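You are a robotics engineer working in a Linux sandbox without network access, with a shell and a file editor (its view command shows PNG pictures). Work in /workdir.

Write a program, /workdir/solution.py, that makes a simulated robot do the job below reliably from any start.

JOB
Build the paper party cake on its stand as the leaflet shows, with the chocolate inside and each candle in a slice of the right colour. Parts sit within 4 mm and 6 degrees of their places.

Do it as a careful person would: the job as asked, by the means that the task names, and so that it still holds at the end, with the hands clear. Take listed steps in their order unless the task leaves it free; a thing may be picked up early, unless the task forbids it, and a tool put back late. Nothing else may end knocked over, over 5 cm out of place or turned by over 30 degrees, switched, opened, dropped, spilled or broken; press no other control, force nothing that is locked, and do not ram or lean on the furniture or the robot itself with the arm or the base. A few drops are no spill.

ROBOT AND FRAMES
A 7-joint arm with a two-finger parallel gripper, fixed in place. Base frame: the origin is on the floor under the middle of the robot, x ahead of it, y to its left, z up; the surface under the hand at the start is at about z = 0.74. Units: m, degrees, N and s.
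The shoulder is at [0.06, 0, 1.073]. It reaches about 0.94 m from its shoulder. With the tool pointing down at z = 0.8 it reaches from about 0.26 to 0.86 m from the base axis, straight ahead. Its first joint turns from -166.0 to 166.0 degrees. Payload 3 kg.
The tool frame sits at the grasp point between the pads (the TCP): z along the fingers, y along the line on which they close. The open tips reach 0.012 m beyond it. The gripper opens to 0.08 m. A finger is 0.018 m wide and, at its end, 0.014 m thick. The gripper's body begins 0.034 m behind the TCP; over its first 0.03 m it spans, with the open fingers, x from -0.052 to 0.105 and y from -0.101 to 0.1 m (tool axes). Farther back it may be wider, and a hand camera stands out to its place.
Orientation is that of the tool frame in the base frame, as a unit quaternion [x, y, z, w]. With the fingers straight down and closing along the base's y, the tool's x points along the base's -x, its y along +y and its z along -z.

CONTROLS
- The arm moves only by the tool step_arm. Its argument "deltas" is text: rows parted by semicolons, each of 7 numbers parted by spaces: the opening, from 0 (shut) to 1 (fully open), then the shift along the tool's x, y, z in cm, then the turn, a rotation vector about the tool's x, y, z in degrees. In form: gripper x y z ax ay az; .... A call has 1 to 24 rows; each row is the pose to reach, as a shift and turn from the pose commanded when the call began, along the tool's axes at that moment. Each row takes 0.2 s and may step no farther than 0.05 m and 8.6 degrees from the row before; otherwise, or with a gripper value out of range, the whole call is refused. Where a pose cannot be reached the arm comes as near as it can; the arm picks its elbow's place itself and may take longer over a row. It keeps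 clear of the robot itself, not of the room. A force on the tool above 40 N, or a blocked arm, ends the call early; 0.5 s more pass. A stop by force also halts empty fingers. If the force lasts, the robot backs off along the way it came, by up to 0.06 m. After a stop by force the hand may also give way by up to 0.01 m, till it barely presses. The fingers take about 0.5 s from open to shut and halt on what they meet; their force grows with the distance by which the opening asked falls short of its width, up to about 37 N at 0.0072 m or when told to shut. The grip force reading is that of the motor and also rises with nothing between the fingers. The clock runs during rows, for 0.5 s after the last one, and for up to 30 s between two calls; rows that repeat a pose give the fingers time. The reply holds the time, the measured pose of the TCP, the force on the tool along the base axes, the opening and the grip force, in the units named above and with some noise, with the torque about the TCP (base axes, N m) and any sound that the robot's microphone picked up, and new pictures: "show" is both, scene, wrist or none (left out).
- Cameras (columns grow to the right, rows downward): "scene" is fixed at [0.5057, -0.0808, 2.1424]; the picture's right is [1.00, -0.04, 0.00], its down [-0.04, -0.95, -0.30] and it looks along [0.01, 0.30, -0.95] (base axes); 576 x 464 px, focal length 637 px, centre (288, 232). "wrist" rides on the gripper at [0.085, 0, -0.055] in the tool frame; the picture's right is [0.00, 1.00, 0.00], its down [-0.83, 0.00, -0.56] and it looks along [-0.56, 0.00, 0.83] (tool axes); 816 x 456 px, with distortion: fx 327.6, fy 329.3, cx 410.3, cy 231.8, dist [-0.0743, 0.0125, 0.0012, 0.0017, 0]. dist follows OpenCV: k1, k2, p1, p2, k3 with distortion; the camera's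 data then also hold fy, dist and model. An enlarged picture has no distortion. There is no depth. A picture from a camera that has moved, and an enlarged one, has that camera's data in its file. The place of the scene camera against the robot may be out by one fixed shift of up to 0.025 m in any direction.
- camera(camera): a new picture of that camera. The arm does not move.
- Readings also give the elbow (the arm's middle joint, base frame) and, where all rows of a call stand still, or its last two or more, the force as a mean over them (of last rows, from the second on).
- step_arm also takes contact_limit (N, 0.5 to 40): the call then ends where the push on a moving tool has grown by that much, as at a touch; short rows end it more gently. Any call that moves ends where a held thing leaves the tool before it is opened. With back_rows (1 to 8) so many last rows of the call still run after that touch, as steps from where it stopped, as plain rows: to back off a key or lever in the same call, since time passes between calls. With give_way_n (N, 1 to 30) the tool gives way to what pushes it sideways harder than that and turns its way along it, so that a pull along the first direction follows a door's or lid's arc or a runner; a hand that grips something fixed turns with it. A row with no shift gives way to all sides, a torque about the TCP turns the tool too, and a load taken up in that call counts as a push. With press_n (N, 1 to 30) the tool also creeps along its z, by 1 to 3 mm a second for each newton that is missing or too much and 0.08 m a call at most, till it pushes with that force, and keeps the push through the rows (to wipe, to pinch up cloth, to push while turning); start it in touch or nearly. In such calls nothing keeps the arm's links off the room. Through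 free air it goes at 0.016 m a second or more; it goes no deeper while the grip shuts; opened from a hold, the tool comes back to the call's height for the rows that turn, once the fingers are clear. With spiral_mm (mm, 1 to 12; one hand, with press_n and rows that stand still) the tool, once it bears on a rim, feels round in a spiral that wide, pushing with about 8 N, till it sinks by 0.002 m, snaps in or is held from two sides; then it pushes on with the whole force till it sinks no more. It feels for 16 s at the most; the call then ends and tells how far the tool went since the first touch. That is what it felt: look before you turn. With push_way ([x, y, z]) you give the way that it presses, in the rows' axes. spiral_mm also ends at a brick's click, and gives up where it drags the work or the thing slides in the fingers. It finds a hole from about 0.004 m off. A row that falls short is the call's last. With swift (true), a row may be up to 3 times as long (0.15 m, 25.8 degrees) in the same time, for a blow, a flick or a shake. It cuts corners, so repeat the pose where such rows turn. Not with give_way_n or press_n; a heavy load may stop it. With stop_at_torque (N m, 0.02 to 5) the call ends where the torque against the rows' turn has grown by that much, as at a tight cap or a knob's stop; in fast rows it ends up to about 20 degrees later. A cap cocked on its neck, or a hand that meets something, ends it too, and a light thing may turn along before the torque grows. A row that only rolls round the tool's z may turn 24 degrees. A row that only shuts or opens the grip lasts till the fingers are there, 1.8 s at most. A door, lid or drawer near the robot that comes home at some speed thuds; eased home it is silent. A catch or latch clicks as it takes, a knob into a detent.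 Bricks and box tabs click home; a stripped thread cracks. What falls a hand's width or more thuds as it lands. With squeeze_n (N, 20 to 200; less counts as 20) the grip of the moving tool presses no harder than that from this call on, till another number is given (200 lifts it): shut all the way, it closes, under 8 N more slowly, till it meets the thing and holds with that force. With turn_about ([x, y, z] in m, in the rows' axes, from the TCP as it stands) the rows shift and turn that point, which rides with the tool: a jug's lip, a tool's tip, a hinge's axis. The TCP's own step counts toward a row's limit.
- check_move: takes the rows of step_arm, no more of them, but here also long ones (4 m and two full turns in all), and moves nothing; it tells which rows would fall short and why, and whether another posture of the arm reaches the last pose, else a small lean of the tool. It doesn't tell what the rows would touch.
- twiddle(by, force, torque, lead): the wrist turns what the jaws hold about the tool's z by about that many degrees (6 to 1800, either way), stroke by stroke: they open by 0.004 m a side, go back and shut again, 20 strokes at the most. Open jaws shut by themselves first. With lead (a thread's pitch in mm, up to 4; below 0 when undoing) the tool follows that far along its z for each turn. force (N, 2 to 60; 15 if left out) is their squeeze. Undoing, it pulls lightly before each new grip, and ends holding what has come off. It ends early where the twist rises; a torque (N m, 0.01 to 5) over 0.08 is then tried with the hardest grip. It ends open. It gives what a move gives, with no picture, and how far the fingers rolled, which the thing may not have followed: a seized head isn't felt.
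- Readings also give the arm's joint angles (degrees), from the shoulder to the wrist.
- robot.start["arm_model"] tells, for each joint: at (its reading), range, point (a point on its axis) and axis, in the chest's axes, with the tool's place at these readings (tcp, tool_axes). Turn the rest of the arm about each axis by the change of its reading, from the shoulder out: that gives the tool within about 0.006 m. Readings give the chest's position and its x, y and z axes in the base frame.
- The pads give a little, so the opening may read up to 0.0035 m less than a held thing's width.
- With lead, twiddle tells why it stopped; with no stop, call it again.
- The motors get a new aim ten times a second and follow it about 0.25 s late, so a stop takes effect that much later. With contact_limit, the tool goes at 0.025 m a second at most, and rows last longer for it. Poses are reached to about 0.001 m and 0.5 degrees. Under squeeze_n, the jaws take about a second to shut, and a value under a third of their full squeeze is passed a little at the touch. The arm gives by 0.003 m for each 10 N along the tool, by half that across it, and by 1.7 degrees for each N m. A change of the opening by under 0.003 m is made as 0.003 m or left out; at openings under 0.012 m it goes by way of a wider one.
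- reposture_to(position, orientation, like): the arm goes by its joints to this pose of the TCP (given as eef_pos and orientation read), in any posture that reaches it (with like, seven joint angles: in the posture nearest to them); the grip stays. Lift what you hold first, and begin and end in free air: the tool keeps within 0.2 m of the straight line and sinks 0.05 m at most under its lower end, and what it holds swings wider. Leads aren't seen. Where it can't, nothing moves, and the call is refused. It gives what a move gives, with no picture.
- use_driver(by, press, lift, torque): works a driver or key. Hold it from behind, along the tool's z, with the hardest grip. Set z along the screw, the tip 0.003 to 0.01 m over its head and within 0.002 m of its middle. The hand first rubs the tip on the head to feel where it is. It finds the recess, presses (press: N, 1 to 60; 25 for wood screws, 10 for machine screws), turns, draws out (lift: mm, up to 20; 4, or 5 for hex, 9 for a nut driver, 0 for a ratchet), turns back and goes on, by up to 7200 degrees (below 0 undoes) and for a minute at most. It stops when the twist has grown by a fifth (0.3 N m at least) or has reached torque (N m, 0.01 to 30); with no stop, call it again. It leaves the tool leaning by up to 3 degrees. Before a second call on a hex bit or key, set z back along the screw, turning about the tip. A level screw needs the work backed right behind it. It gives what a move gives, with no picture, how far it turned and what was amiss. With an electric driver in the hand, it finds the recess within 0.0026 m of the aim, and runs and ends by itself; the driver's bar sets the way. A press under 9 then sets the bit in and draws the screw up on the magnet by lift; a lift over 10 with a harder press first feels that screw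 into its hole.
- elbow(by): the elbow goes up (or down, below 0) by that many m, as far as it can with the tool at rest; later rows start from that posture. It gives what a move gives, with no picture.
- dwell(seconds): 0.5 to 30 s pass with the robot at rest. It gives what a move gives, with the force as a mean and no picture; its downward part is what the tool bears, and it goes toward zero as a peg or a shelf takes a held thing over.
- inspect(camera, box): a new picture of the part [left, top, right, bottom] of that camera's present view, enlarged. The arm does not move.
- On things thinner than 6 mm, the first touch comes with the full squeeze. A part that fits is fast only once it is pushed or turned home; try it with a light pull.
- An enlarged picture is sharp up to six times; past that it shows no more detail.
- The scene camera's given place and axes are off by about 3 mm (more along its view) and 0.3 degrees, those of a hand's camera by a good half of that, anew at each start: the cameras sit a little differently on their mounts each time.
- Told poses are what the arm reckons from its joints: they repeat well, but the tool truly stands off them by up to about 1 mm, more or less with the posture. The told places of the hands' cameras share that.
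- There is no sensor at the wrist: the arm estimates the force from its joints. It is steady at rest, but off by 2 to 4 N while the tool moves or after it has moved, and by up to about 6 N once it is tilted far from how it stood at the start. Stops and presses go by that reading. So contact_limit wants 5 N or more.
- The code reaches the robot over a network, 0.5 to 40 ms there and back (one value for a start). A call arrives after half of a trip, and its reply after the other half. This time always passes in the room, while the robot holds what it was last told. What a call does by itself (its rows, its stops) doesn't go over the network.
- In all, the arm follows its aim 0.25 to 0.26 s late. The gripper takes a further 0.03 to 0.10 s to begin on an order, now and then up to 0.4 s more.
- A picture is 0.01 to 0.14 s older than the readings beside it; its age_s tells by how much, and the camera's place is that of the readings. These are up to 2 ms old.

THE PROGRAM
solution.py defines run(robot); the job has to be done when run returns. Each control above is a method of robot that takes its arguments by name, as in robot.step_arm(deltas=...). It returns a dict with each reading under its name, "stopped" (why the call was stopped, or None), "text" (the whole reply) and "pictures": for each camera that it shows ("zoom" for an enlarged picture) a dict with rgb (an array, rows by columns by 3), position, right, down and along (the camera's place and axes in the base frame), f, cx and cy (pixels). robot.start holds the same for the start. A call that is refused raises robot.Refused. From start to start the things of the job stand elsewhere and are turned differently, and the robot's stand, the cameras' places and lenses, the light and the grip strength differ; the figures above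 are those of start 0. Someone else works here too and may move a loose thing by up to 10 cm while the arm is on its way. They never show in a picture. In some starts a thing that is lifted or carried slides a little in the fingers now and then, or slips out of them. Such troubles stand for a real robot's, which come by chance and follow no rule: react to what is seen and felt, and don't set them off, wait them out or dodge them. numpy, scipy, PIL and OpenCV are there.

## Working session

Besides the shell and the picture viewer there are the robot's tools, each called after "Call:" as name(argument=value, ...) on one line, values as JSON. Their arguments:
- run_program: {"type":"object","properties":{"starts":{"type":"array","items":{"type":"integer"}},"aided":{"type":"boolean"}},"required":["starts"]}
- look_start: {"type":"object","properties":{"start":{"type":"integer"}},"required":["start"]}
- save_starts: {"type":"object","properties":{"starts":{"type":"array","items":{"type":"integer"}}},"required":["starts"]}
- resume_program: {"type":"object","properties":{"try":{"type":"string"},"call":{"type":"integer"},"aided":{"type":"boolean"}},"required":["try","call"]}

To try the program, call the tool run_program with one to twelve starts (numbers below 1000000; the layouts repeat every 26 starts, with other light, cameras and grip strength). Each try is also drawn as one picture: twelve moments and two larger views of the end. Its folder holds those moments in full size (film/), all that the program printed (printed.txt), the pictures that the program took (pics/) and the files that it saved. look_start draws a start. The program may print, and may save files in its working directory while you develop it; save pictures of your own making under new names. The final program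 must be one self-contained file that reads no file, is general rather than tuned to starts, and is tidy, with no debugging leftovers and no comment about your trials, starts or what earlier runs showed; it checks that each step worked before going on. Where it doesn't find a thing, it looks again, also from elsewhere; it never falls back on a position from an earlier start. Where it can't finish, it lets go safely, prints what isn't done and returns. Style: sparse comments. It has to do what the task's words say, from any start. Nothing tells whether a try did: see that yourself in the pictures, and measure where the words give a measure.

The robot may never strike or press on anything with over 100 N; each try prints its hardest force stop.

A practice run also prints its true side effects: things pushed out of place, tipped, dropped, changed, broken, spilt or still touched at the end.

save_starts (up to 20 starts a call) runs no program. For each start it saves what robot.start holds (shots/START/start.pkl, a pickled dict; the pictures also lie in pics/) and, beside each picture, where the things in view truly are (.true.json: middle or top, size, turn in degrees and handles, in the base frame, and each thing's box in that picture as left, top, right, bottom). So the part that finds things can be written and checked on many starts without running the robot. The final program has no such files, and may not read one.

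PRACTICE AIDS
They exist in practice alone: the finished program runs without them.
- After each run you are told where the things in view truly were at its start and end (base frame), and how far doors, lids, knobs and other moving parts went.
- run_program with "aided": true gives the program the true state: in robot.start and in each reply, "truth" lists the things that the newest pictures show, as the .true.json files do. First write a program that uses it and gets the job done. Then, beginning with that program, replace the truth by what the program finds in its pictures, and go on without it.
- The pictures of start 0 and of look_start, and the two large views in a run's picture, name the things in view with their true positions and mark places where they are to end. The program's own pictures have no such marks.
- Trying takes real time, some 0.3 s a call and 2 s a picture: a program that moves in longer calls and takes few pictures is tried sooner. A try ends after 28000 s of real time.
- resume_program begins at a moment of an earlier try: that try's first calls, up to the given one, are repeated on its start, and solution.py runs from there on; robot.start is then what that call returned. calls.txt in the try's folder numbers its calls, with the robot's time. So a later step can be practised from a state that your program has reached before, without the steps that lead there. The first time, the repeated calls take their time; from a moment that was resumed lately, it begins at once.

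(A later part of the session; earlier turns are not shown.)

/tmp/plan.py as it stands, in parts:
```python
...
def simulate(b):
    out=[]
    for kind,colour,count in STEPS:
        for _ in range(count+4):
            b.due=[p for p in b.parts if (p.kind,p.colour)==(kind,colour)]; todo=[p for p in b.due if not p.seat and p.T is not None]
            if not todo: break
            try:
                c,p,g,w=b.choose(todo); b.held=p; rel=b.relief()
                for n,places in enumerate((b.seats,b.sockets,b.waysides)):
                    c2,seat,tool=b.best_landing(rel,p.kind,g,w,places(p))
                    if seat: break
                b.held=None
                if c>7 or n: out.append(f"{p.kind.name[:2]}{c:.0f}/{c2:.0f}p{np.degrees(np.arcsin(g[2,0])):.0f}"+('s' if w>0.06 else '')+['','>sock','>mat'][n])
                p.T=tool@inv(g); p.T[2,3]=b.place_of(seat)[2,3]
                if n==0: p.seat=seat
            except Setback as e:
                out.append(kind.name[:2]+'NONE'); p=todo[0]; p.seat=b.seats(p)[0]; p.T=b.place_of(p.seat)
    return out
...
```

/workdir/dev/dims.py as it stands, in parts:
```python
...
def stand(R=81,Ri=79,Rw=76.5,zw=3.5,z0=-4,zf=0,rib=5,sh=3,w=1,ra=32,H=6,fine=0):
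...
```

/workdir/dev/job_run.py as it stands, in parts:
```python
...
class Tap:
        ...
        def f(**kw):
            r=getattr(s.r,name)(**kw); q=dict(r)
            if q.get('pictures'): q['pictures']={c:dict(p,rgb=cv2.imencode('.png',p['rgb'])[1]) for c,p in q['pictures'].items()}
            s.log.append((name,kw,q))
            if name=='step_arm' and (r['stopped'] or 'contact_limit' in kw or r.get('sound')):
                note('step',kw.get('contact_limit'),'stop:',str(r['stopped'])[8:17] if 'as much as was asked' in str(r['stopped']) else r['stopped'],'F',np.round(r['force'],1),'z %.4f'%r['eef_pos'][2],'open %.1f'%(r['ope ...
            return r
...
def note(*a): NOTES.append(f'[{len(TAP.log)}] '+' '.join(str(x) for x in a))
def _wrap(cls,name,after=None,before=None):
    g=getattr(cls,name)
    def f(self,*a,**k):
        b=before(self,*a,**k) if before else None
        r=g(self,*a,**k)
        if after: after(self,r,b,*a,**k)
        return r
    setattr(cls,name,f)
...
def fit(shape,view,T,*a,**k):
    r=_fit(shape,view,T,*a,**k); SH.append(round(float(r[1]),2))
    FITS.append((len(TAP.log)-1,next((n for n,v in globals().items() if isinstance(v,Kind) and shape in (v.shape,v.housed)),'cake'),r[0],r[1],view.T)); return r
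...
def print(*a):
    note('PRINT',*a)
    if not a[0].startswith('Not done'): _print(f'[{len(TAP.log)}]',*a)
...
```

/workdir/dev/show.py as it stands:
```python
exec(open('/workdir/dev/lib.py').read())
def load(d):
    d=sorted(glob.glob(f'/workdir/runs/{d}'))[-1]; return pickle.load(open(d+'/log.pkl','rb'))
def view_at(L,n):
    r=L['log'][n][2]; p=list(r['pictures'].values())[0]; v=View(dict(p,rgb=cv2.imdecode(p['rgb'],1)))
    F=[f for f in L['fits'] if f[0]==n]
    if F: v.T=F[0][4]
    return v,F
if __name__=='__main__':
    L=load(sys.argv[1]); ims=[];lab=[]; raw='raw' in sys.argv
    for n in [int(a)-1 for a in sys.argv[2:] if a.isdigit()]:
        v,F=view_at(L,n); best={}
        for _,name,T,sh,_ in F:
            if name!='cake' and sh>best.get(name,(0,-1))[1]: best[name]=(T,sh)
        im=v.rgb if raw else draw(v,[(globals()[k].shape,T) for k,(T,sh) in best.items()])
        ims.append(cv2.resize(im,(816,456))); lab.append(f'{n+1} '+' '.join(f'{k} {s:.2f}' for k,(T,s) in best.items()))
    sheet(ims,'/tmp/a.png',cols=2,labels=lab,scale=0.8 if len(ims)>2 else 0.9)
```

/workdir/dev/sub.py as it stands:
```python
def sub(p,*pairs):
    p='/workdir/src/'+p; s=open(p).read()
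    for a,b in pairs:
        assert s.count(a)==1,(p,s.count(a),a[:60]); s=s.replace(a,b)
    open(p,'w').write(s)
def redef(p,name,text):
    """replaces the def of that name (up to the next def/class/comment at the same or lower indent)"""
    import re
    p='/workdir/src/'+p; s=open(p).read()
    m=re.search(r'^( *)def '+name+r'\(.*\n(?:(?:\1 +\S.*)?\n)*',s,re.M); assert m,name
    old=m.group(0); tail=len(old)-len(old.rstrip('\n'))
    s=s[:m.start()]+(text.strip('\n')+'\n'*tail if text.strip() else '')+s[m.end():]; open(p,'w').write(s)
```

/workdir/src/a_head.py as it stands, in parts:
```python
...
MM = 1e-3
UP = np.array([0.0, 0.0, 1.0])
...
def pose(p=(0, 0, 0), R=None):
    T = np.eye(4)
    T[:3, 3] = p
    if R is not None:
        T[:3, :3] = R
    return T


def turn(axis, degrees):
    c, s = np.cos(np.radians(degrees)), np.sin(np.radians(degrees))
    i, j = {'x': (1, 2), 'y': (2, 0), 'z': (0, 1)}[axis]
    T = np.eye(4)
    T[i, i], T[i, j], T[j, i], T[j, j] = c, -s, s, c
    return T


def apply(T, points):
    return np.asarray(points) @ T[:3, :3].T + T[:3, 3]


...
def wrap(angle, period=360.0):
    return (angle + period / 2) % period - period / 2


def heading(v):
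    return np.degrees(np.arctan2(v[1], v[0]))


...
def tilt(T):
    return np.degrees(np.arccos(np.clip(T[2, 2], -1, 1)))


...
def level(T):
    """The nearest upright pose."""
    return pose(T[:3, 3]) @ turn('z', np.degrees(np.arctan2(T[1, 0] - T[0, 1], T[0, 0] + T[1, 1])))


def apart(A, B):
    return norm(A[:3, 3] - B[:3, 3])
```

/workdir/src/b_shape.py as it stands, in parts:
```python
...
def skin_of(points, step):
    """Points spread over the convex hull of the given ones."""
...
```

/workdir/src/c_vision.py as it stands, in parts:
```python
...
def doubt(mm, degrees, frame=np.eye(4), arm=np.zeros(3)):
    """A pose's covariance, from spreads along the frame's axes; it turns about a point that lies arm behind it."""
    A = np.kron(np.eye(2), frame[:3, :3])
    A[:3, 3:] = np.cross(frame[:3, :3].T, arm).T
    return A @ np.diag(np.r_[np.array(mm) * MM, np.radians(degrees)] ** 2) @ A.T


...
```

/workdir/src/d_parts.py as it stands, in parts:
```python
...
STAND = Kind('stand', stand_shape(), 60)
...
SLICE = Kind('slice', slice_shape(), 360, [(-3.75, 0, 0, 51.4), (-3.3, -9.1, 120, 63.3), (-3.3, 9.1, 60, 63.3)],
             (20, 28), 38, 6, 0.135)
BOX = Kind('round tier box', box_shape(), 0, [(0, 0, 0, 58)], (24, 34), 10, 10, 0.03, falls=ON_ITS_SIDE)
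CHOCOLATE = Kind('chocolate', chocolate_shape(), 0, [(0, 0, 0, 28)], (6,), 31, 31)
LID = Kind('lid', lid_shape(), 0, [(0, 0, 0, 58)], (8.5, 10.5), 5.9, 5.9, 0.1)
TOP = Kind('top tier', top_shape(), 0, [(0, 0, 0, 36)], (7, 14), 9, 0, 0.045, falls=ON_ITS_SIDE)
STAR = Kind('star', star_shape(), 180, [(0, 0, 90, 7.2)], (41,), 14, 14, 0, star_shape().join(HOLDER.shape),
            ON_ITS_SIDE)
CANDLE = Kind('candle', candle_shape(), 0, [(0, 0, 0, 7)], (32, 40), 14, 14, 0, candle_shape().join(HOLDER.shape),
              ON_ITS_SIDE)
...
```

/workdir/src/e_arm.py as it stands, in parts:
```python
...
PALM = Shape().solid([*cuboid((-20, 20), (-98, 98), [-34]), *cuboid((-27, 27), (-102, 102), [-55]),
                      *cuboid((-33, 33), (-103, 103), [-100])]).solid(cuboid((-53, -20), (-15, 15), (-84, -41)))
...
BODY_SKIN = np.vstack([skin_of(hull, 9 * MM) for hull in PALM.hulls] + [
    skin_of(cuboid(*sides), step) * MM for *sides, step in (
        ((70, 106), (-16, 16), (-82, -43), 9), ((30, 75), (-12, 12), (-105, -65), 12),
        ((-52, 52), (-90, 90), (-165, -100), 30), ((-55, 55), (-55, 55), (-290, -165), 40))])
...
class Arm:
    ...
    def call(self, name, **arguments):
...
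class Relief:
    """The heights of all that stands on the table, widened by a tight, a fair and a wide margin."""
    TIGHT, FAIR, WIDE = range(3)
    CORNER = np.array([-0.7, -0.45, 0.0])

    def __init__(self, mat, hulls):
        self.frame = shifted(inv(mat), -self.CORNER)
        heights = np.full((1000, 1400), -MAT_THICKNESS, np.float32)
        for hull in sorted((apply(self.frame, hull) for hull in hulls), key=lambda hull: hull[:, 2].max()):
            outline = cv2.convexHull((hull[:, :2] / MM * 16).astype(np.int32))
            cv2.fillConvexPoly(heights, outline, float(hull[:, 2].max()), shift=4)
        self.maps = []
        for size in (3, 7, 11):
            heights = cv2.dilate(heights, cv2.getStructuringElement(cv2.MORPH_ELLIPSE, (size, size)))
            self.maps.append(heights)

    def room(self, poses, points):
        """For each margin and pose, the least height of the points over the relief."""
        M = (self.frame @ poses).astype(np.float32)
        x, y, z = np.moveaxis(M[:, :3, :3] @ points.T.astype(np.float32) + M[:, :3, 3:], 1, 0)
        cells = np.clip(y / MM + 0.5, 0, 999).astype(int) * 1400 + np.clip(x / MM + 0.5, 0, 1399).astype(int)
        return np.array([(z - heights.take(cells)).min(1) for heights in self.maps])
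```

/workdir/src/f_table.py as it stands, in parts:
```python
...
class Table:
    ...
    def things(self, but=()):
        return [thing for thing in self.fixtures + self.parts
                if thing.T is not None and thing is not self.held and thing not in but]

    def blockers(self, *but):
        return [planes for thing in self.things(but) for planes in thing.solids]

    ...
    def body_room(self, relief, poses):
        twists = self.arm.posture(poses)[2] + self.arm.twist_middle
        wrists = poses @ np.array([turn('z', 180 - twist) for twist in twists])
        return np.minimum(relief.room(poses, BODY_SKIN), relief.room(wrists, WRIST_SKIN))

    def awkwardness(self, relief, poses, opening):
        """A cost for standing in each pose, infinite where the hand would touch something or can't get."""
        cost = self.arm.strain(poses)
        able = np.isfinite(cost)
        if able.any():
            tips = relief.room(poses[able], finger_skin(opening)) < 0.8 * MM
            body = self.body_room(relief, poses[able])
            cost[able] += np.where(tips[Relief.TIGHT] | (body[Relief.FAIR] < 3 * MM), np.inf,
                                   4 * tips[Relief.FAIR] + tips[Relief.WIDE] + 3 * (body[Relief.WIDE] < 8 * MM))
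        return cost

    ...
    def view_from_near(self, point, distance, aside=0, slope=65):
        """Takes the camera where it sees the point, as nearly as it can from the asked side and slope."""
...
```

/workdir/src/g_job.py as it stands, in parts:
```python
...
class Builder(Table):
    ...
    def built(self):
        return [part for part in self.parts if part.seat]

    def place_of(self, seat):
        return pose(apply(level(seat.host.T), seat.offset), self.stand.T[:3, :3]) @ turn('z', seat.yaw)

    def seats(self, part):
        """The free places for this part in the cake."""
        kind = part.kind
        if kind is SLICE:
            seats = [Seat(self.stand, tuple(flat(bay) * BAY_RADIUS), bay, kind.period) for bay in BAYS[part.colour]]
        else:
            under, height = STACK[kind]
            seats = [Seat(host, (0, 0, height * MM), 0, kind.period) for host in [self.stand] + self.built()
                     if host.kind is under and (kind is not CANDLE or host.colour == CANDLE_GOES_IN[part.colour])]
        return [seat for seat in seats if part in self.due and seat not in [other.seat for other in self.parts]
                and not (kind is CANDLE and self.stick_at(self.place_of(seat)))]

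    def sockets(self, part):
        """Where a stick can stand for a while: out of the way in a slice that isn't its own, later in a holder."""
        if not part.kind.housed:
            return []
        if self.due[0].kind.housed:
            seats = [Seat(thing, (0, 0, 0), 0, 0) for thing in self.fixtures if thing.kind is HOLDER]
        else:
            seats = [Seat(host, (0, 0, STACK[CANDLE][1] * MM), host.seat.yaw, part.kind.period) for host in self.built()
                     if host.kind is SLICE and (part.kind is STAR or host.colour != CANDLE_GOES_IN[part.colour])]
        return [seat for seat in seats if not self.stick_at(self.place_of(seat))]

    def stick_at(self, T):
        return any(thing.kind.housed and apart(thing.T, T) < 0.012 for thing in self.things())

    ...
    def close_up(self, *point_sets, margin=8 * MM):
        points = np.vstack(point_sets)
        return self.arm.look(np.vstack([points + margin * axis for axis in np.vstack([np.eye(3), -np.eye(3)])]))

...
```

View /workdir/runs/028_start19/film.png

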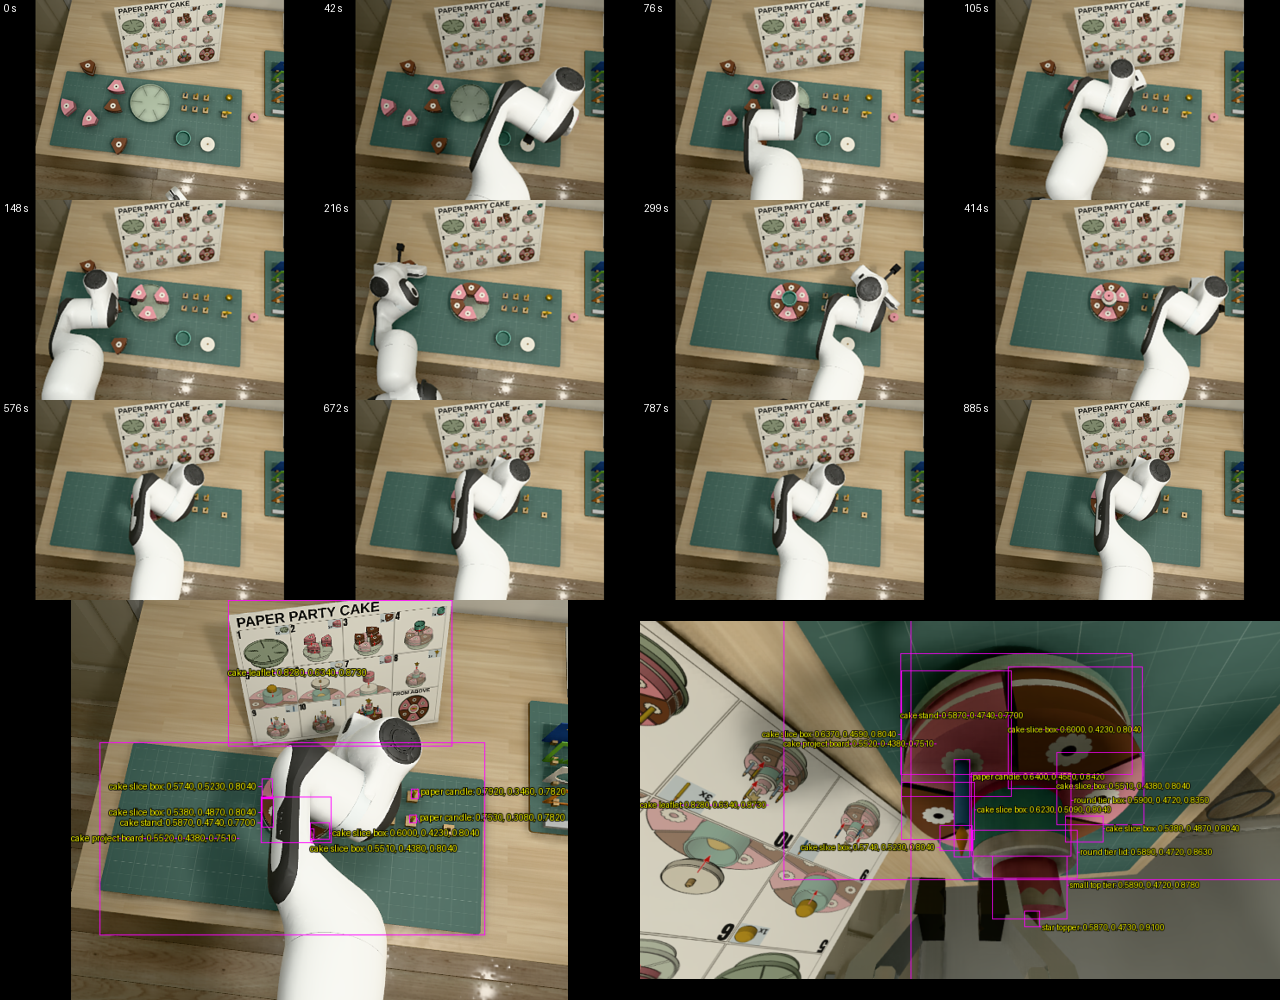

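```bash
cd /workdir && export OMP_NUM_THREADS=1 && grep -h "SITS" runs/028_start19/notes.txt | sed -n 8,14p; cat > /tmp/e4.py <<'EOF'
exec(open('/workdir/dev/sub.py').read())
redef('g_job.py','stick_at','''
    def is_free(self, seat, part):
        T = self.place_of(seat)
        return not any(other.seat == seat or other.kind.housed and apart(other.T, T) < 0.012 for other in self.things([part]))
''')
sub('g_job.py',('''        return [seat for seat in seats if part in self.due and seat not in [other.seat for other in self.parts]
                and not (kind is CANDLE and self.stick_at(self.place_of(seat)))]''','''        return [seat for seat in seats if part in self.due and self.is_free(seat, part)]'''),
("if not self.stick_at(self.place_of(seat))]","if self.is_free(seat, part)]"))
EOF
python3 /tmp/e4.py; cat > /tmp/clr.py <<'EOF'
exec(open('/workdir/dev/show.py').read().split("if __name__")[0])
from scipy.spatial import cKDTree
for d in sys.argv[1:]:
    L=load(d); n0,_,T0,_,_=[f for f in L['fits'] if f[1]=='STAR'][-1]; T0=level(T0)
    star=cKDTree(apply(T0,np.vstack([skin_of(h,1.5*MM) for h in STAR.shape.hulls])))
    body=np.vstack([skin_of(h,2*MM) for h in PALM.hulls]+[BODY_SKIN]); out=[]; last=None
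    for n in range(n0,len(L['log'])):
        r=L['log'][n][2]
        if 'eef_pos' not in r: continue
        T=pose(r['eef_pos'],Rotation.from_quat(r['orientation']).as_matrix())
        if T[2,3]<0.857 and r['opening']<0.01:
            dist=star.query(apply(T,body))[0]; k=dist.argmin(); rel=inv(T)@T0
            out.append('%d: %.0fmm at %s star top in tool %s'%(n+1,dist[k]/MM,(body[k]/MM).round(),(apply(rel,UP*0.05)/MM).round()))
    print(d); print(*out[:9],sep='\n')
EOF
python3 /tmp/clr.py 028_start19 028_start5
```

```text
[264]  SITS gold chocolate True [-0.6  1.3  0.1] tilt 0.0 yaw -84.5 [0.65, 0.57]
[289]  SITS white lid True [ 0.1 -0.3  0.1] tilt 0.0 yaw 23.7 [0.88, 0.89]
[313]  SITS pink top tier True [ 0.  -0.5  0.1] tilt 0.0 yaw 89.9 [0.92, 0.93]
[334]  SITS gold star True [ 0.5 -0.1 -0. ] tilt 0.0 yaw 0.3 [0.87, 0.86]
028_start19
342: 56mm at [ -52.   90. -158.] star top in tool [ -89.  154. -147.]
343: 57mm at [ -52.   90. -132.] star top in tool [ -93.  154. -128.]
351: 9mm at [ 29.  36. -70.] star top in tool [ 55.  33. -60.]
363: 55mm at [ -52.   90. -132.] star top in tool [-119.  107. -112.]
364: 51mm at [ -52.   90. -100.] star top in tool [-116.  107.  -92.]
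369: 6mm at [-53.  15. -49.] star top in tool [-64.  24. -60.]
382: 12mm at [-51.  15. -63.] star top in tool [-65.  33. -52.]
388: 14mm at [-53.  15. -59.] star top in tool [-69.  34. -48.]
401: 15mm at [-47.  15. -64.] star top in tool [-61.  37. -53.]
028_start5
342: 54mm at [ -52.   90. -158.] star top in tool [ -91.  151. -148.]
343: 56mm at [ -52.   90. -132.] star top in tool [ -94.  151. -127.]
353: 8mm at [ 29.  36. -71.] star top in tool [ 54.  33. -62.]
367: 97mm at [ -52.   54. -100.] star top in tool [-162.   71.  -79.]
368: 94mm at [ -52.   54. -100.] star top in tool [-155.   71.  -60.]
375: 17mm at [-53. -15. -41.] star top in tool [-77. -18. -45.]
386: 26mm at [ -52.   90. -158.] star top in tool [ -96.   96. -149.]
387: 29mm at [ -52.   90. -132.] star top in tool [-100.   96. -130.]
395: 7mm at [ 41.  12. -65.] star top in tool [ 48.  35. -62.]
```

```bash
cd /workdir && export OMP_NUM_THREADS=1 && cat > /tmp/e5.py <<'EOF'
exec(open('/workdir/dev/sub.py').read())
sub('e_arm.py',('''widened by a tight, a fair and a wide margin."""
    TIGHT, FAIR, WIDE = range(3)''','''widened by four margins."""
    TIGHT, FAIR, WIDE, AMPLE = range(4)'''),("for size in (3, 7, 11):","for size in (3, 7, 11, 21):"))
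sub('f_table.py',('''            body = self.body_room(relief, poses[able])
            cost[able] += np.where(tips[Relief.TIGHT] | (body[Relief.FAIR] < 3 * MM), np.inf,
                                   4 * tips[Relief.FAIR] + tips[Relief.WIDE] + 3 * (body[Relief.WIDE] < 8 * MM))''',
'''            body = self.body_room(relief, poses[able]) < np.array([[3], [3], [8], [8]]) * MM
            cost[able] += np.where(tips[Relief.TIGHT] | body[Relief.FAIR], np.inf, (0, 4, 1, 0) @ tips + (0, 0, 4, 4) @ body)'''))
EOF
python3 /tmp/e5.py; cat > dev/watch.py <<'EOF'
def _watch(s,r,b,part,seat):
    if not part.seat or part.kind in (SLICE,CHOCOLATE): return
    s.view_from_near(s.stand.T[:3,3]+UP*0.07,0.24,0,40)
    for k in range(2 if part.kind is STAR else 1):
        if k: s.arm.call('dwell',seconds=30)
        v=s.close_up(*[p.corners for p in s.built()],s.stand.corners); out=[]
        S,sh=fit(STAND.shape,v,s.stand.T,doubt((1.5,1.5,.1),(.05,.05,.3)),s.blockers(s.stand))
        for p in s.built():
            if p.kind in (BOX,LID,TOP,STAR):
                T,sh=max((fit(p.kind.shape,v,level(p.T)@turn('z',a),doubt((2,2,.1),(2,2,6) if p.kind is STAR else (.2,.2,1)),s.blockers(p)) for a in ((-8,0,8) if p.kind is STAR else (0,))),key=lambda r:r[1]); M=inv(S)@T
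                out.append(f'{p.kind.name[-4:]} {(M[:2,3]/MM).round(1)}'+(' yaw %.1f tilt %.1f'%(wrap(heading(level(M)[:2,0]),180),tilt(M)) if p.kind is STAR else '')+' (%.2f)'%sh)
        note('WATCH %.0fs'%s.arm.state['clock'],part,*out)
_wrap(Builder,'check',_watch)
EOF
cat build.sh; cat dev/job_run.py dev/watch.py > /tmp/both.py; ./build.sh /tmp/both.py; sed -i 's/if c>7 or n:/if c>7 or n or (kind is CANDLE and 0):/' /tmp/plan.py; python3 /tmp/plan.py 19 5 0 1
```

```text
#!/bin/sh
cd /workdir; cat src/*.py "$@" > solution.py; python3 -m py_compile solution.py; rm -rf __pycache__; wc -l solution.py
1563 solution.py
19 sl47/0p50s>mat ch13/0p30 to8/0p-20 ca7/2p-30 ca10/9p10 ca12/11p-10 5s
5 sl29/15p-50 ch12/0p20 ca7/2p-30 ca10/9p10 ca11/10p-10 5s
0 ca8/3p-30 ca10/9p10 5s
1 ch9/0p10 ca8/3p-30 ca10/9p10 5s
```

Call:
run_program(starts=[19,5])

```text
start 19: the program ran to its end; ended at 647 s after 450 calls; force stops 0; side effects: none; picture: runs/029_start19/film.png
truly, at the start (base frame, m): cake slice box middle [0.522, 0.621, 0.768], turned -45.0 degrees; paper candle middle [0.728, 0.41, 0.782], turned -45.0 degrees; cake slice box middle [0.48, 0.775, 0.764], turned -75.0 degrees; paper candle middle [0.76, 0.378, 0.782], turned -45.0 degrees; cake slice box middle [0.312, 0.677, 0.768], turned -114.0 degrees; paper candle middle [0.721, 0.339, 0.782], turned -45.0 degrees; cake slice box middle [0.462, 0.561, 0.768], turned -45.0 degrees; paper candle middle [0.792, 0.346, 0.782], turned -45.0 degrees; cake slice box middle [0.354, 0.574, 0.768], turned -148.0 degrees; paper candle middle [0.689, 0.371, 0.782], turned -45.0 degrees; cake slice box middle [0.384, 0.419, 0.768], turned 22.0 degrees; paper candle middle [0.753, 0.308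, 0.782], turned -45.0 degrees; round tier box middle [0.6, 0.275, 0.771], turned 156.0 degrees; foil-wrapped chocolate middle [0.872, 0.288, 0.758], turned 115.0 degrees; round tier lid middle [0.666, 0.197, 0.761], turned 65.0 degrees; small top tier middle [0.893, 0.16, 0.752], turned 43.0 degrees
truly, at the end (base frame, m): cake slice box middle [0.574, 0.522, 0.804], turned -165.0 degrees; paper candle middle [0.639, 0.459, 0.842], turned -35.0 degrees; cake slice box middle [0.6, 0.424, 0.804], turned 14.0 degrees; paper candle middle [0.535, 0.488, 0.842], turned -62.0 degrees; cake slice box middle [0.55, 0.437, 0.804], turned -45.0 degrees; paper candle middle [0.574, 0.526, 0.842], turned 16.0 degrees; cake slice box middle [0.538, 0.487, 0.804], turned -105.0 degrees; cake slice box middle [0.636, 0.46, 0.804], turned 75.0 degrees; paper candle middle [0.547, 0.435, 0.842], turned -87.0 degrees; cake slice box middle [0.624, 0.51, 0.804], turned 134.0 degrees; paper candle middle [0.6, 0.42, 0.842], turned -33.0 degrees; round tier box middle [0.588, 0.474, 0.835], turned 164.0 degrees; round tier lid middle [0.588, 0.474, 0.863], turned 86.0 degrees; small top tier middle [0.588, 0.474, 0.878], turned 132.0 degrees; star topper middle [0.587, 0.473, 0.91], turned -46.0 degrees; cake stand middle [0.587, 0.474, 0.77], turned -45.0 degrees
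[220] Trying again: the gold chocolate is not where it was.
calls 450 cpu 38 clock 646.6

start 5: the program ran to its end; ended at 650 s after 489 calls; force stops 0; side effects: none; picture: runs/029_start5/film.png
truly, at the start (base frame, m): cake slice box middle [0.487, 0.657, 0.768], turned -45.0 degrees; paper candle middle [0.693, 0.445, 0.782], turned -45.0 degrees; cake slice box middle [0.329, 0.461, 0.768], turned 76.0 degrees; paper candle middle [0.725, 0.414, 0.782], turned -45.0 degrees; cake slice box middle [0.212, 0.639, 0.768], turned 62.0 degrees; paper candle middle [0.686, 0.375, 0.782], turned -45.0 degrees; cake slice box middle [0.427, 0.597, 0.768], turned -45.0 degrees; paper candle middle [0.757, 0.382, 0.782], turned -45.0 degrees; cake slice box middle [0.374, 0.688, 0.768], turned -127.0 degrees; paper candle middle [0.654, 0.407, 0.782], turned -45.0 degrees; cake slice box middle [0.472, 0.763, 0.767], turned 31.0 degrees; paper candle middle [0.718, 0.343, 0.782], turned -45.0 degrees; round tier box middle [0.465, 0.344, 0.771], turned -165.0 degrees; foil-wrapped chocolate middle [0.781, 0.343, 0.758], turned -175.0 degrees; round tier lid middle [0.805, 0.191, 0.758], turned 81.0 degrees; small top tier middle [0.669, 0.298, 0.761], turned -67.0 degrees
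truly, at the end (base frame, m): cake slice box middle [0.539, 0.558, 0.804], turned -165.0 degrees; paper candle middle [0.604, 0.494, 0.842], turned 153.0 degrees; cake slice box middle [0.588, 0.544, 0.804], turned 135.0 degrees; paper candle middle [0.5, 0.522, 0.842], turned -42.0 degrees; cake slice box middle [0.6, 0.495, 0.804], turned 75.0 degrees; paper candle middle [0.538, 0.562, 0.842], turned 17.0 degrees; cake slice box middle [0.503, 0.521, 0.804], turned -105.0 degrees; paper candle middle [0.59, 0.546, 0.842], turned -104.0 degrees; cake slice box middle [0.516, 0.472, 0.804], turned -45.0 degrees; paper candle middle [0.513, 0.469, 0.842], turned -88.0 degrees; cake slice box middle [0.565, 0.461, 0.804], turned 15.0 degrees; paper candle middle [0.566, 0.457, 0.842], turned -32.0 degrees; round tier box middle [0.552, 0.509, 0.835], turned -143.0 degrees; round tier lid middle [0.553, 0.508, 0.863], turned 177.0 degrees; small top tier middle [0.553, 0.508, 0.878], turned -32.0 degrees; star topper middle [0.553, 0.508, 0.909], turned -45.0 degrees
[63] Trying again: the pink slice is not where it was.
[428] Trying again: the yellow candle did not go home.
calls 489 cpu 38 clock 649.9
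```

```bash
cd /workdir && for k in 19 5; do grep -h "WATCH\|REVIEW\|CHOOSE.*candle" runs/029_start$k/notes.txt | cut -c1-170; done; python3 /tmp/clr.py 029_start19
```

```text
[216] WATCH 283s teal round tier box  box [ 0.2 -0.1] (0.88)
[269] WATCH 361s white lid  box [ 0.2 -0.6] (0.80) lid [-0.2 -0.8] (0.87)
[292] WATCH 392s pink top tier  box [ 0.4 -0. ] (0.87) lid [-0.1 -0.4] (0.87) tier [ 0.2 -0.3] (0.83)
[317] WATCH 425s gold star  box [ 0.3 -0.8] (0.80) lid [-0.2 -1.3] (0.84) tier [-0.5 -1.2] (0.84) star [-0.4 -1.2] yaw -1.4 tilt 3.4 (0.73)
[319] WATCH 456s gold star  box [ 0.2 -0.8] (0.80) lid [-0.3 -1.3] (0.84) tier [-0.5 -1.2] (0.83) star [-0.4 -1.2] yaw -1.4 tilt 3.4 (0.73)
[319] CHOOSE blue candle cost 5.5 pitch 10 w 7 tip 32.0 r 0.80
[340] WATCH 487s blue candle  box [ 0.5 -0. ] (0.86) lid [ 0.2 -0.4] (0.89) tier [ 0.1 -0.1] (0.87) star [ 0.2 -0.5] yaw -2.9 tilt 2.0 (0.76)
[340] CHOOSE blue candle cost 7.0 pitch -30 w 7 tip 40.0 r 0.78
[361] WATCH 516s blue candle  box [ 0.4 -0.7] (0.87) lid [ 0.3 -1.1] (0.88) tier [ 0.1 -0.8] (0.85) star [ 0.1 -1.5] yaw -1.1 tilt 2.4 (0.75)
[361] CHOOSE blue candle cost 8.8 pitch 20 w 7 tip 40.0 r 0.84
[382] WATCH 546s blue candle  box [ 0.5 -0.7] (0.83) lid [ 0.2 -1.3] (0.86) tier [ 0.  -1.1] (0.86) star [-0.1 -1.6] yaw -1.9 tilt 2.7 (0.74)
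[382] CHOOSE yellow candle cost 5.3 pitch -40 w 7 tip 32.0 r 0.81
[401] WATCH 573s yellow candle  box [ 0.4 -0.5] (0.84) lid [ 0.2 -1. ] (0.89) tier [-0.  -0.7] (0.88) star [ 0.1 -1.5] yaw -3.7 tilt 2.0 (0.74)
[401] CHOOSE yellow candle cost 5.7 pitch 10 w 7 tip 32.0 r 0.85
[425] WATCH 607s yellow candle  box [ 0.4 -0.5] (0.86) lid [ 0.3 -0.8] (0.88) tier [ 0.2 -0.2] (0.87) star [ 0.2 -1. ] yaw -1.9 tilt 1.9 (0.77)
[425] CHOOSE yellow candle cost 7.4 pitch -10 w 7 tip 32.0 r 0.86
[448] WATCH 645s yellow candle  box [0.5 1.9] (0.87) lid [0.7 1.2] (0.80) tier [0.5 1.6] (0.85) star [0.3 1.1] yaw -1.6 tilt 4.0 (0.77)
[450] REVIEW [] [0.83, 0.71, 0.78, 0.79, 0.64, 0.81, 0.88, 0.88, 0.9, 0.72, 0.72, 0.84, 0.67, 0.72, 0.76, 0.49]
[238] WATCH 288s teal round tier box  box [0.2 0.6] (0.90)
[289] WATCH 356s white lid  box [0.3 0.8] (0.88) lid [0.6 0.8] (0.86)
[321] WATCH 392s pink top tier  box [0.3 0.7] (0.88) lid [0.5 0.7] (0.88) tier [0.5 1. ] (0.82)
[341] WATCH 420s gold star  box [0.3 0.3] (0.82) lid [0.4 0.2] (0.86) tier [0.3 0.8] (0.84) star [0.2 0.1] yaw -4.4 tilt 2.7 (0.72)
[343] WATCH 451s gold star  box [0.3 0.3] (0.85) lid [0.4 0.2] (0.87) tier [0.3 0.8] (0.85) star [0.2 0.3] yaw -1.6 tilt 2.5 (0.72)
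[343] CHOOSE blue candle cost 5.5 pitch 10 w 7 tip 32.0 r 0.78
[364] WATCH 481s blue candle  box [0.4 1.2] (0.88) lid [1.  1.1] (0.84) tier [1.3 1.7] (0.86) star [1.2 1.1] yaw -2.0 tilt 1.5 (0.78)
[364] CHOOSE blue candle cost 7.2 pitch -30 w 7 tip 40.0 r 0.77
[383] WATCH 506s blue candle  box [0.5 0.4] (0.82) lid [1.  0.3] (0.85) tier [1.3 0.7] (0.84) star [1.3 0.4] yaw -3.5 tilt 2.8 (0.73)
[383] CHOOSE blue candle cost 9.9 pitch 10 w 7 tip 32.0 r 0.82
[404] WATCH 539s blue candle  box [0.6 0.6] (0.81) lid [ 0.9 -0.2] (0.88) tier [1.  0.2] (0.85) star [ 1.1 -0.3] yaw -3.3 tilt 2.2 (0.77)
[404] CHOOSE yellow candle cost 5.3 pitch -40 w 7 tip 32.0 r 0.80
[441] WATCH 580s yellow candle  box [0.7 0.8] (0.84) lid [0.8 0.4] (0.85) tier [0.9 1. ] (0.87) star [0.9 0.4] yaw -4.0 tilt 2.1 (0.76)
[441] CHOOSE yellow candle cost 5.6 pitch 10 w 7 tip 32.0 r 0.83
[463] WATCH 612s yellow candle  box [0.9 0.2] (0.85) lid [1.4 0.1] (0.85) tier [1.6 0.9] (0.83) star [1.6 0.6] yaw -2.9 tilt 2.4 (0.77)
[463] CHOOSE yellow candle cost 14.5 pitch 10 w 7 tip 32.0 r 0.85
[484] WATCH 642s yellow candle  box [0.9 0.6] (0.82) lid [1.5 0.3] (0.88) tier [1.8 0.8] (0.83) star [1.8 0.4] yaw -2.6 tilt 1.8 (0.78)
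[489] REVIEW [] [0.81]
029_start19
```

```bash
cd /workdir && export OMP_NUM_THREADS=1 && awk '{n=substr($1,2)+0} n>=404&&n<=441' runs/029_start5/notes.txt | cut -c1-150; awk '{n=substr($1,2)+0} n>=58&&n<=70' runs/029_start5/notes.txt| cut -c1-150;  awk '{n=substr($1,2)+0} n>=216&&n<=232' runs/029_start19/notes.txt| cut -c1-150; awk '{n=substr($1,2)+0} n>=160&&n<=190' runs/028_start5/notes.txt| cut -c1-150
```

```text
[404] WATCH 539s blue candle  box [0.6 0.6] (0.81) lid [ 0.9 -0.2] (0.88) tier [1.  0.2] (0.85) star [ 1.1 -0.3] yaw -3.3 tilt 2.2 (0.77)
[404] CHOOSE yellow candle cost 5.3 pitch -40 w 7 tip 32.0 r 0.80
[407]  sight [ 0.7  0.5 -0.6] [0.2 0.  0.2] [0.88]
[409] step 6 stop: None F [-0.3 -0.4  1.2] z 0.7959 open 16.8 
[410]  sight [-0.3  0.5 -0.1] [-0.1  0.2 -0.3] [0.86]
[411] step 6 stop: None F [0.2 0.  1.8] z 0.7950 open 16.8 
[412]  sight [ 0.   0.  -0.1] [-0.   0.1  0.5] [0.86]
[416]  held [ 0.2 -0.2 -0.3] [ 0.   0.7 -0.1] [0.77, '..', 0.78] open 6.7/24.1
[416]  cake [ 0.1  0.4 -0.3] [0.  0.  0.4] [ 0.8  0.8 -0.2] [-0.   0.   0.5] [0.53, 0.71]
[417] step 8 stop: None F [0.3 0.  1.6] z 0.8763 open 6.7 
[418]  held [-0.1  0.  -0.2] [-0.   1.3  0. ] [0.66, '..', 0.66] open 6.7/24.0
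[418]  cake [-0.1  0.1  0.1] [ 0.   0.  -0.1] [-0.   0.   0.2] [-0.1  0.   0.1] [0.57, 0.73]
[419] step 8 stop: None F [0.4 1.  2. ] z 0.8751 open 6.7 
[420]  held [ 0.6 -0.  -0.7] [ 0.   1.6 -0.1] [0.64, '..', 0.68] open 6.7/23.6
[420]  cake [ 0.2 -0.2 -0.1] [ 0.   0.  -0.1] [ 0.2 -0.2 -0.1] [-0.   0.   0.1] [0.59, 0.74]
[421] step 8 stop: None F [-1.2  0.9  2.6] z 0.8748 open 6.7 
[422]  held [ 0.4 -0.  -0.6] [ 0.   1.3 -0. ] [0.66, '..', 0.66] open 6.7/23.5
[422]  cake [-0.1  0.1 -0.1] [ 0.  0. -0.] [-0.1  0.2 -0.1] [-0. -0. -0.] [0.59, 0.78]
[423] step 8 stop: None F [-0.3  0.1  1.5] z 0.8751 open 6.7 
[424]  held [ 0.8 -0.  -0.7] [ 0.   1.1 -0.2] [0.69, '..', 0.69] open 6.7/24.1
[424]  cake [ 0.2 -0.1  0.3] [ 0.   0.  -0.1] [ 0.2 -0.1  0.3] [ 0. -0.  0.] [0.6, 0.77]
[425] step 8 stop: None F [ 0.1 -0.5  2.3] z 0.8750 open 6.7 
[426] step 6 stop: in row 4: F [0.4 0.2 3.1] z 0.8675 open 6.7 
[427]  held [ 1.2  0.  -0.5] [-0.  -0.2  0.1] [0.83, 0.83] open 6.7/24.0
[427]  cake [-0.3  0.3 -0.6] [0.  0.  0.2]  [0.62]
[427]  left 12.6
[428] PRINT Trying again: the yellow candle did not go home.
[430]  held [-1.8  0.1  1.5] [-0.  -2.3  0.2] [0.76, '..', 0.76] open 6.7/24.0
[430]  cake [-0.1 -0.1  0.2] [ 0.   0.  -0.1] [-0.1  0.2  0.5] [ 0.1 -0.1 -0.5] [0.51, 0.62]
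[431] step 8 stop: None F [0.3 0.2 1.4] z 0.8754 open 6.7 
[432]  held [-0.6 -0.   0.5] [-0.  -0.9  0. ] [0.73, '..', 0.73] open 6.7/24.3
[432]  cake [ 0.2  0.1 -0.1] [0. 0. 0.] [ 0.3  0.2 -0. ] [ 0.2 -0.2 -0.2] [0.56, 0.7]
[433] step 8 stop: None F [-1.4  0.5  1.1] z 0.8751 open 6.7 
[434]  held [-0.1 -0.1  0. ] [ 0.  -0.1 -0.1] [0.71, '..', 0.71] open 6.7/24.3
[434]  cake [ 0.1 -0.2  0.1] [ 0.  0. -0.] [ 0.2 -0.2  0.2] [ 0.1 -0.1 -0.2] [0.57, 0.71]
[435] step 6 stop: in row 6: F [-0.1  0.4  3.1] z 0.8552 open 6.7 
[436]  held [ 1.8  0.1 -1.1] [-0.   0.8  0.1] [0.94, 0.94] open 6.7/24.1
[436]  cake [-0.2  0.1 -0.2] [0.  0.  0.2]  [0.61]
[436]  left -0.4
[439]  cake [ 0.3 -0.2  0.2] [ 0.   0.  -0.1]  [0.59]
[439]  SITS yellow candle True [ 1.8 -1.6 -0.1] tilt 0.0 yaw 12.0 [0.77, 0.84]
[441] WATCH 580s yellow candle  box [0.7 0.8] (0.84) lid [0.8 0.4] (0.85) tier [0.9 1. ] (0.87) star [0.9 0.4] yaw -4.0 tilt 2.1 (0.76)
[441] CHOOSE yellow candle cost 5.6 pitch 10 w 7 tip 32.0 r 0.83
[60]  cake [-0.1  0.1 -0.1] [0. 0. 0.]  [0.68]
[60]  SITS pink slice True [ 0.4 -0.3 -0.1] tilt 0.0 yaw -0.3 [0.81, 0.81]
[60] CHOOSE pink slice cost 0.3 pitch 0 w 51 tip 20.0 r 0.78
[63] PRINT Trying again: the pink slice is not where it was.
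[66] CHOOSE pink slice cost 0.3 pitch 0 w 51 tip 20.0 r 0.74
[69]  sight [-0.3  0.6 -1.8] [-0.2  0.3  0. ] [0.93]
[216] WATCH 283s teal round tier box  box [ 0.2 -0.1] (0.88)
[216] CHOOSE gold chocolate cost 12.8 pitch 30 w 28 tip 6.0 r 0.92
[220] PRINT Trying again: the gold chocolate is not where it was.
[224] CHOOSE gold chocolate cost 12.6 pitch 30 w 28 tip 6.0 r 0.92
[228]  sight [-0.5 -0.3  2. ] [-0.1  0.  -0. ] [0.88]
[230] step 6 stop: None F [-1.7 -0.1  1.3] z 0.7716 open 36.9 
[231]  sight [0.3 0.3 1.2] [-0.  0. -0.] [0.95]
[160]  held [-0. -0.  0.] [0.1 0.  0. ] [0.76, '..', 0.76] open 50.8/3.2
[160]  cake [-0.  -0.4 -0.1] [ 0.  0. -0.]  [0.78]
[161] step 6 stop: None F [-1.  -0.5  1.8] z 0.8180 open 50.8 
[162]  held [-0.3  0.3 -0.1] [-0.5 -0.3 -0.3] [0.86, 0.86] open 50.8/3.1
[162]  cake [-0.1  0.2 -0.1] [0.  0.  0.1]  [0.9]
[162]  left -0.3
[165]  cake [ 0.  -0.2 -0.2] [ 0.  0. -0.]  [0.82]
[165]  SITS brown slice True [-0.1 -0.4 -0. ] tilt 0.1 yaw 0.0 [0.81, 0.86]
[165] CHOOSE brown slice cost 24.4 pitch -50 w 51 tip 28.0 r 0.89
[168]  sight [ 0.3 -1.1  0.8] [-0.5  0.1 -0.4] [0.85]
[170] step 6 stop: None F [-1.2 -0.8  0.4] z 0.7887 open 61.7 
[171]  sight [ 0.3  0.4 -0.2] [0.3 0.1 0.5] [0.84]
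[177]  pinch None tries 2 50.8/3.0N
[182]  held [-0.2 -0.4  0.3] [ 0.1 -0.1  0.1] [0.94, 0.94] open 50.8/3.2
[182]  cake [0.5 1.1 0.3] [0. 0. 0.]  [0.75]
[183] step 8 stop: None F [-1.4  1.   1.8] z 0.8687 open 50.8 
[184]  held [ 0. -0. -0.] [0.  0.  0.1] [0.88, 0.88] open 50.8/3.0
[184]  cake [ 0.  -0.  -0.1] [0.  0.  0.2]  [0.64]
[185] step 6 stop: None F [-1.3  1.   3.8] z 0.8268 open 50.8 
[186]  held [-0.1  0.1 -0.1] [-0.   0.6  0.2] [0.69, '..', 0.72] open 50.8/2.9
[186]  cake [0. 0. 0.] [ 0.  0. -0.]  [0.21]
[186]  left -0.3
[189]  cake [0. 0. 0.] [ 0.  0. -0.]  [0.28]
[189] PRINT Trying again: the brown slice is not where it was put.
```

```bash
cd /workdir && export OMP_NUM_THREADS=1 && python3 dev/show.py 029_start5 416 422 424 427 && cp /tmp/a.png /tmp/b.png && python3 dev/show.py 029_start19 220 228 && cp /tmp/a.png /tmp/c.png && python3 dev/show.py 028_start5 186 189
```

```text
(no output)
```

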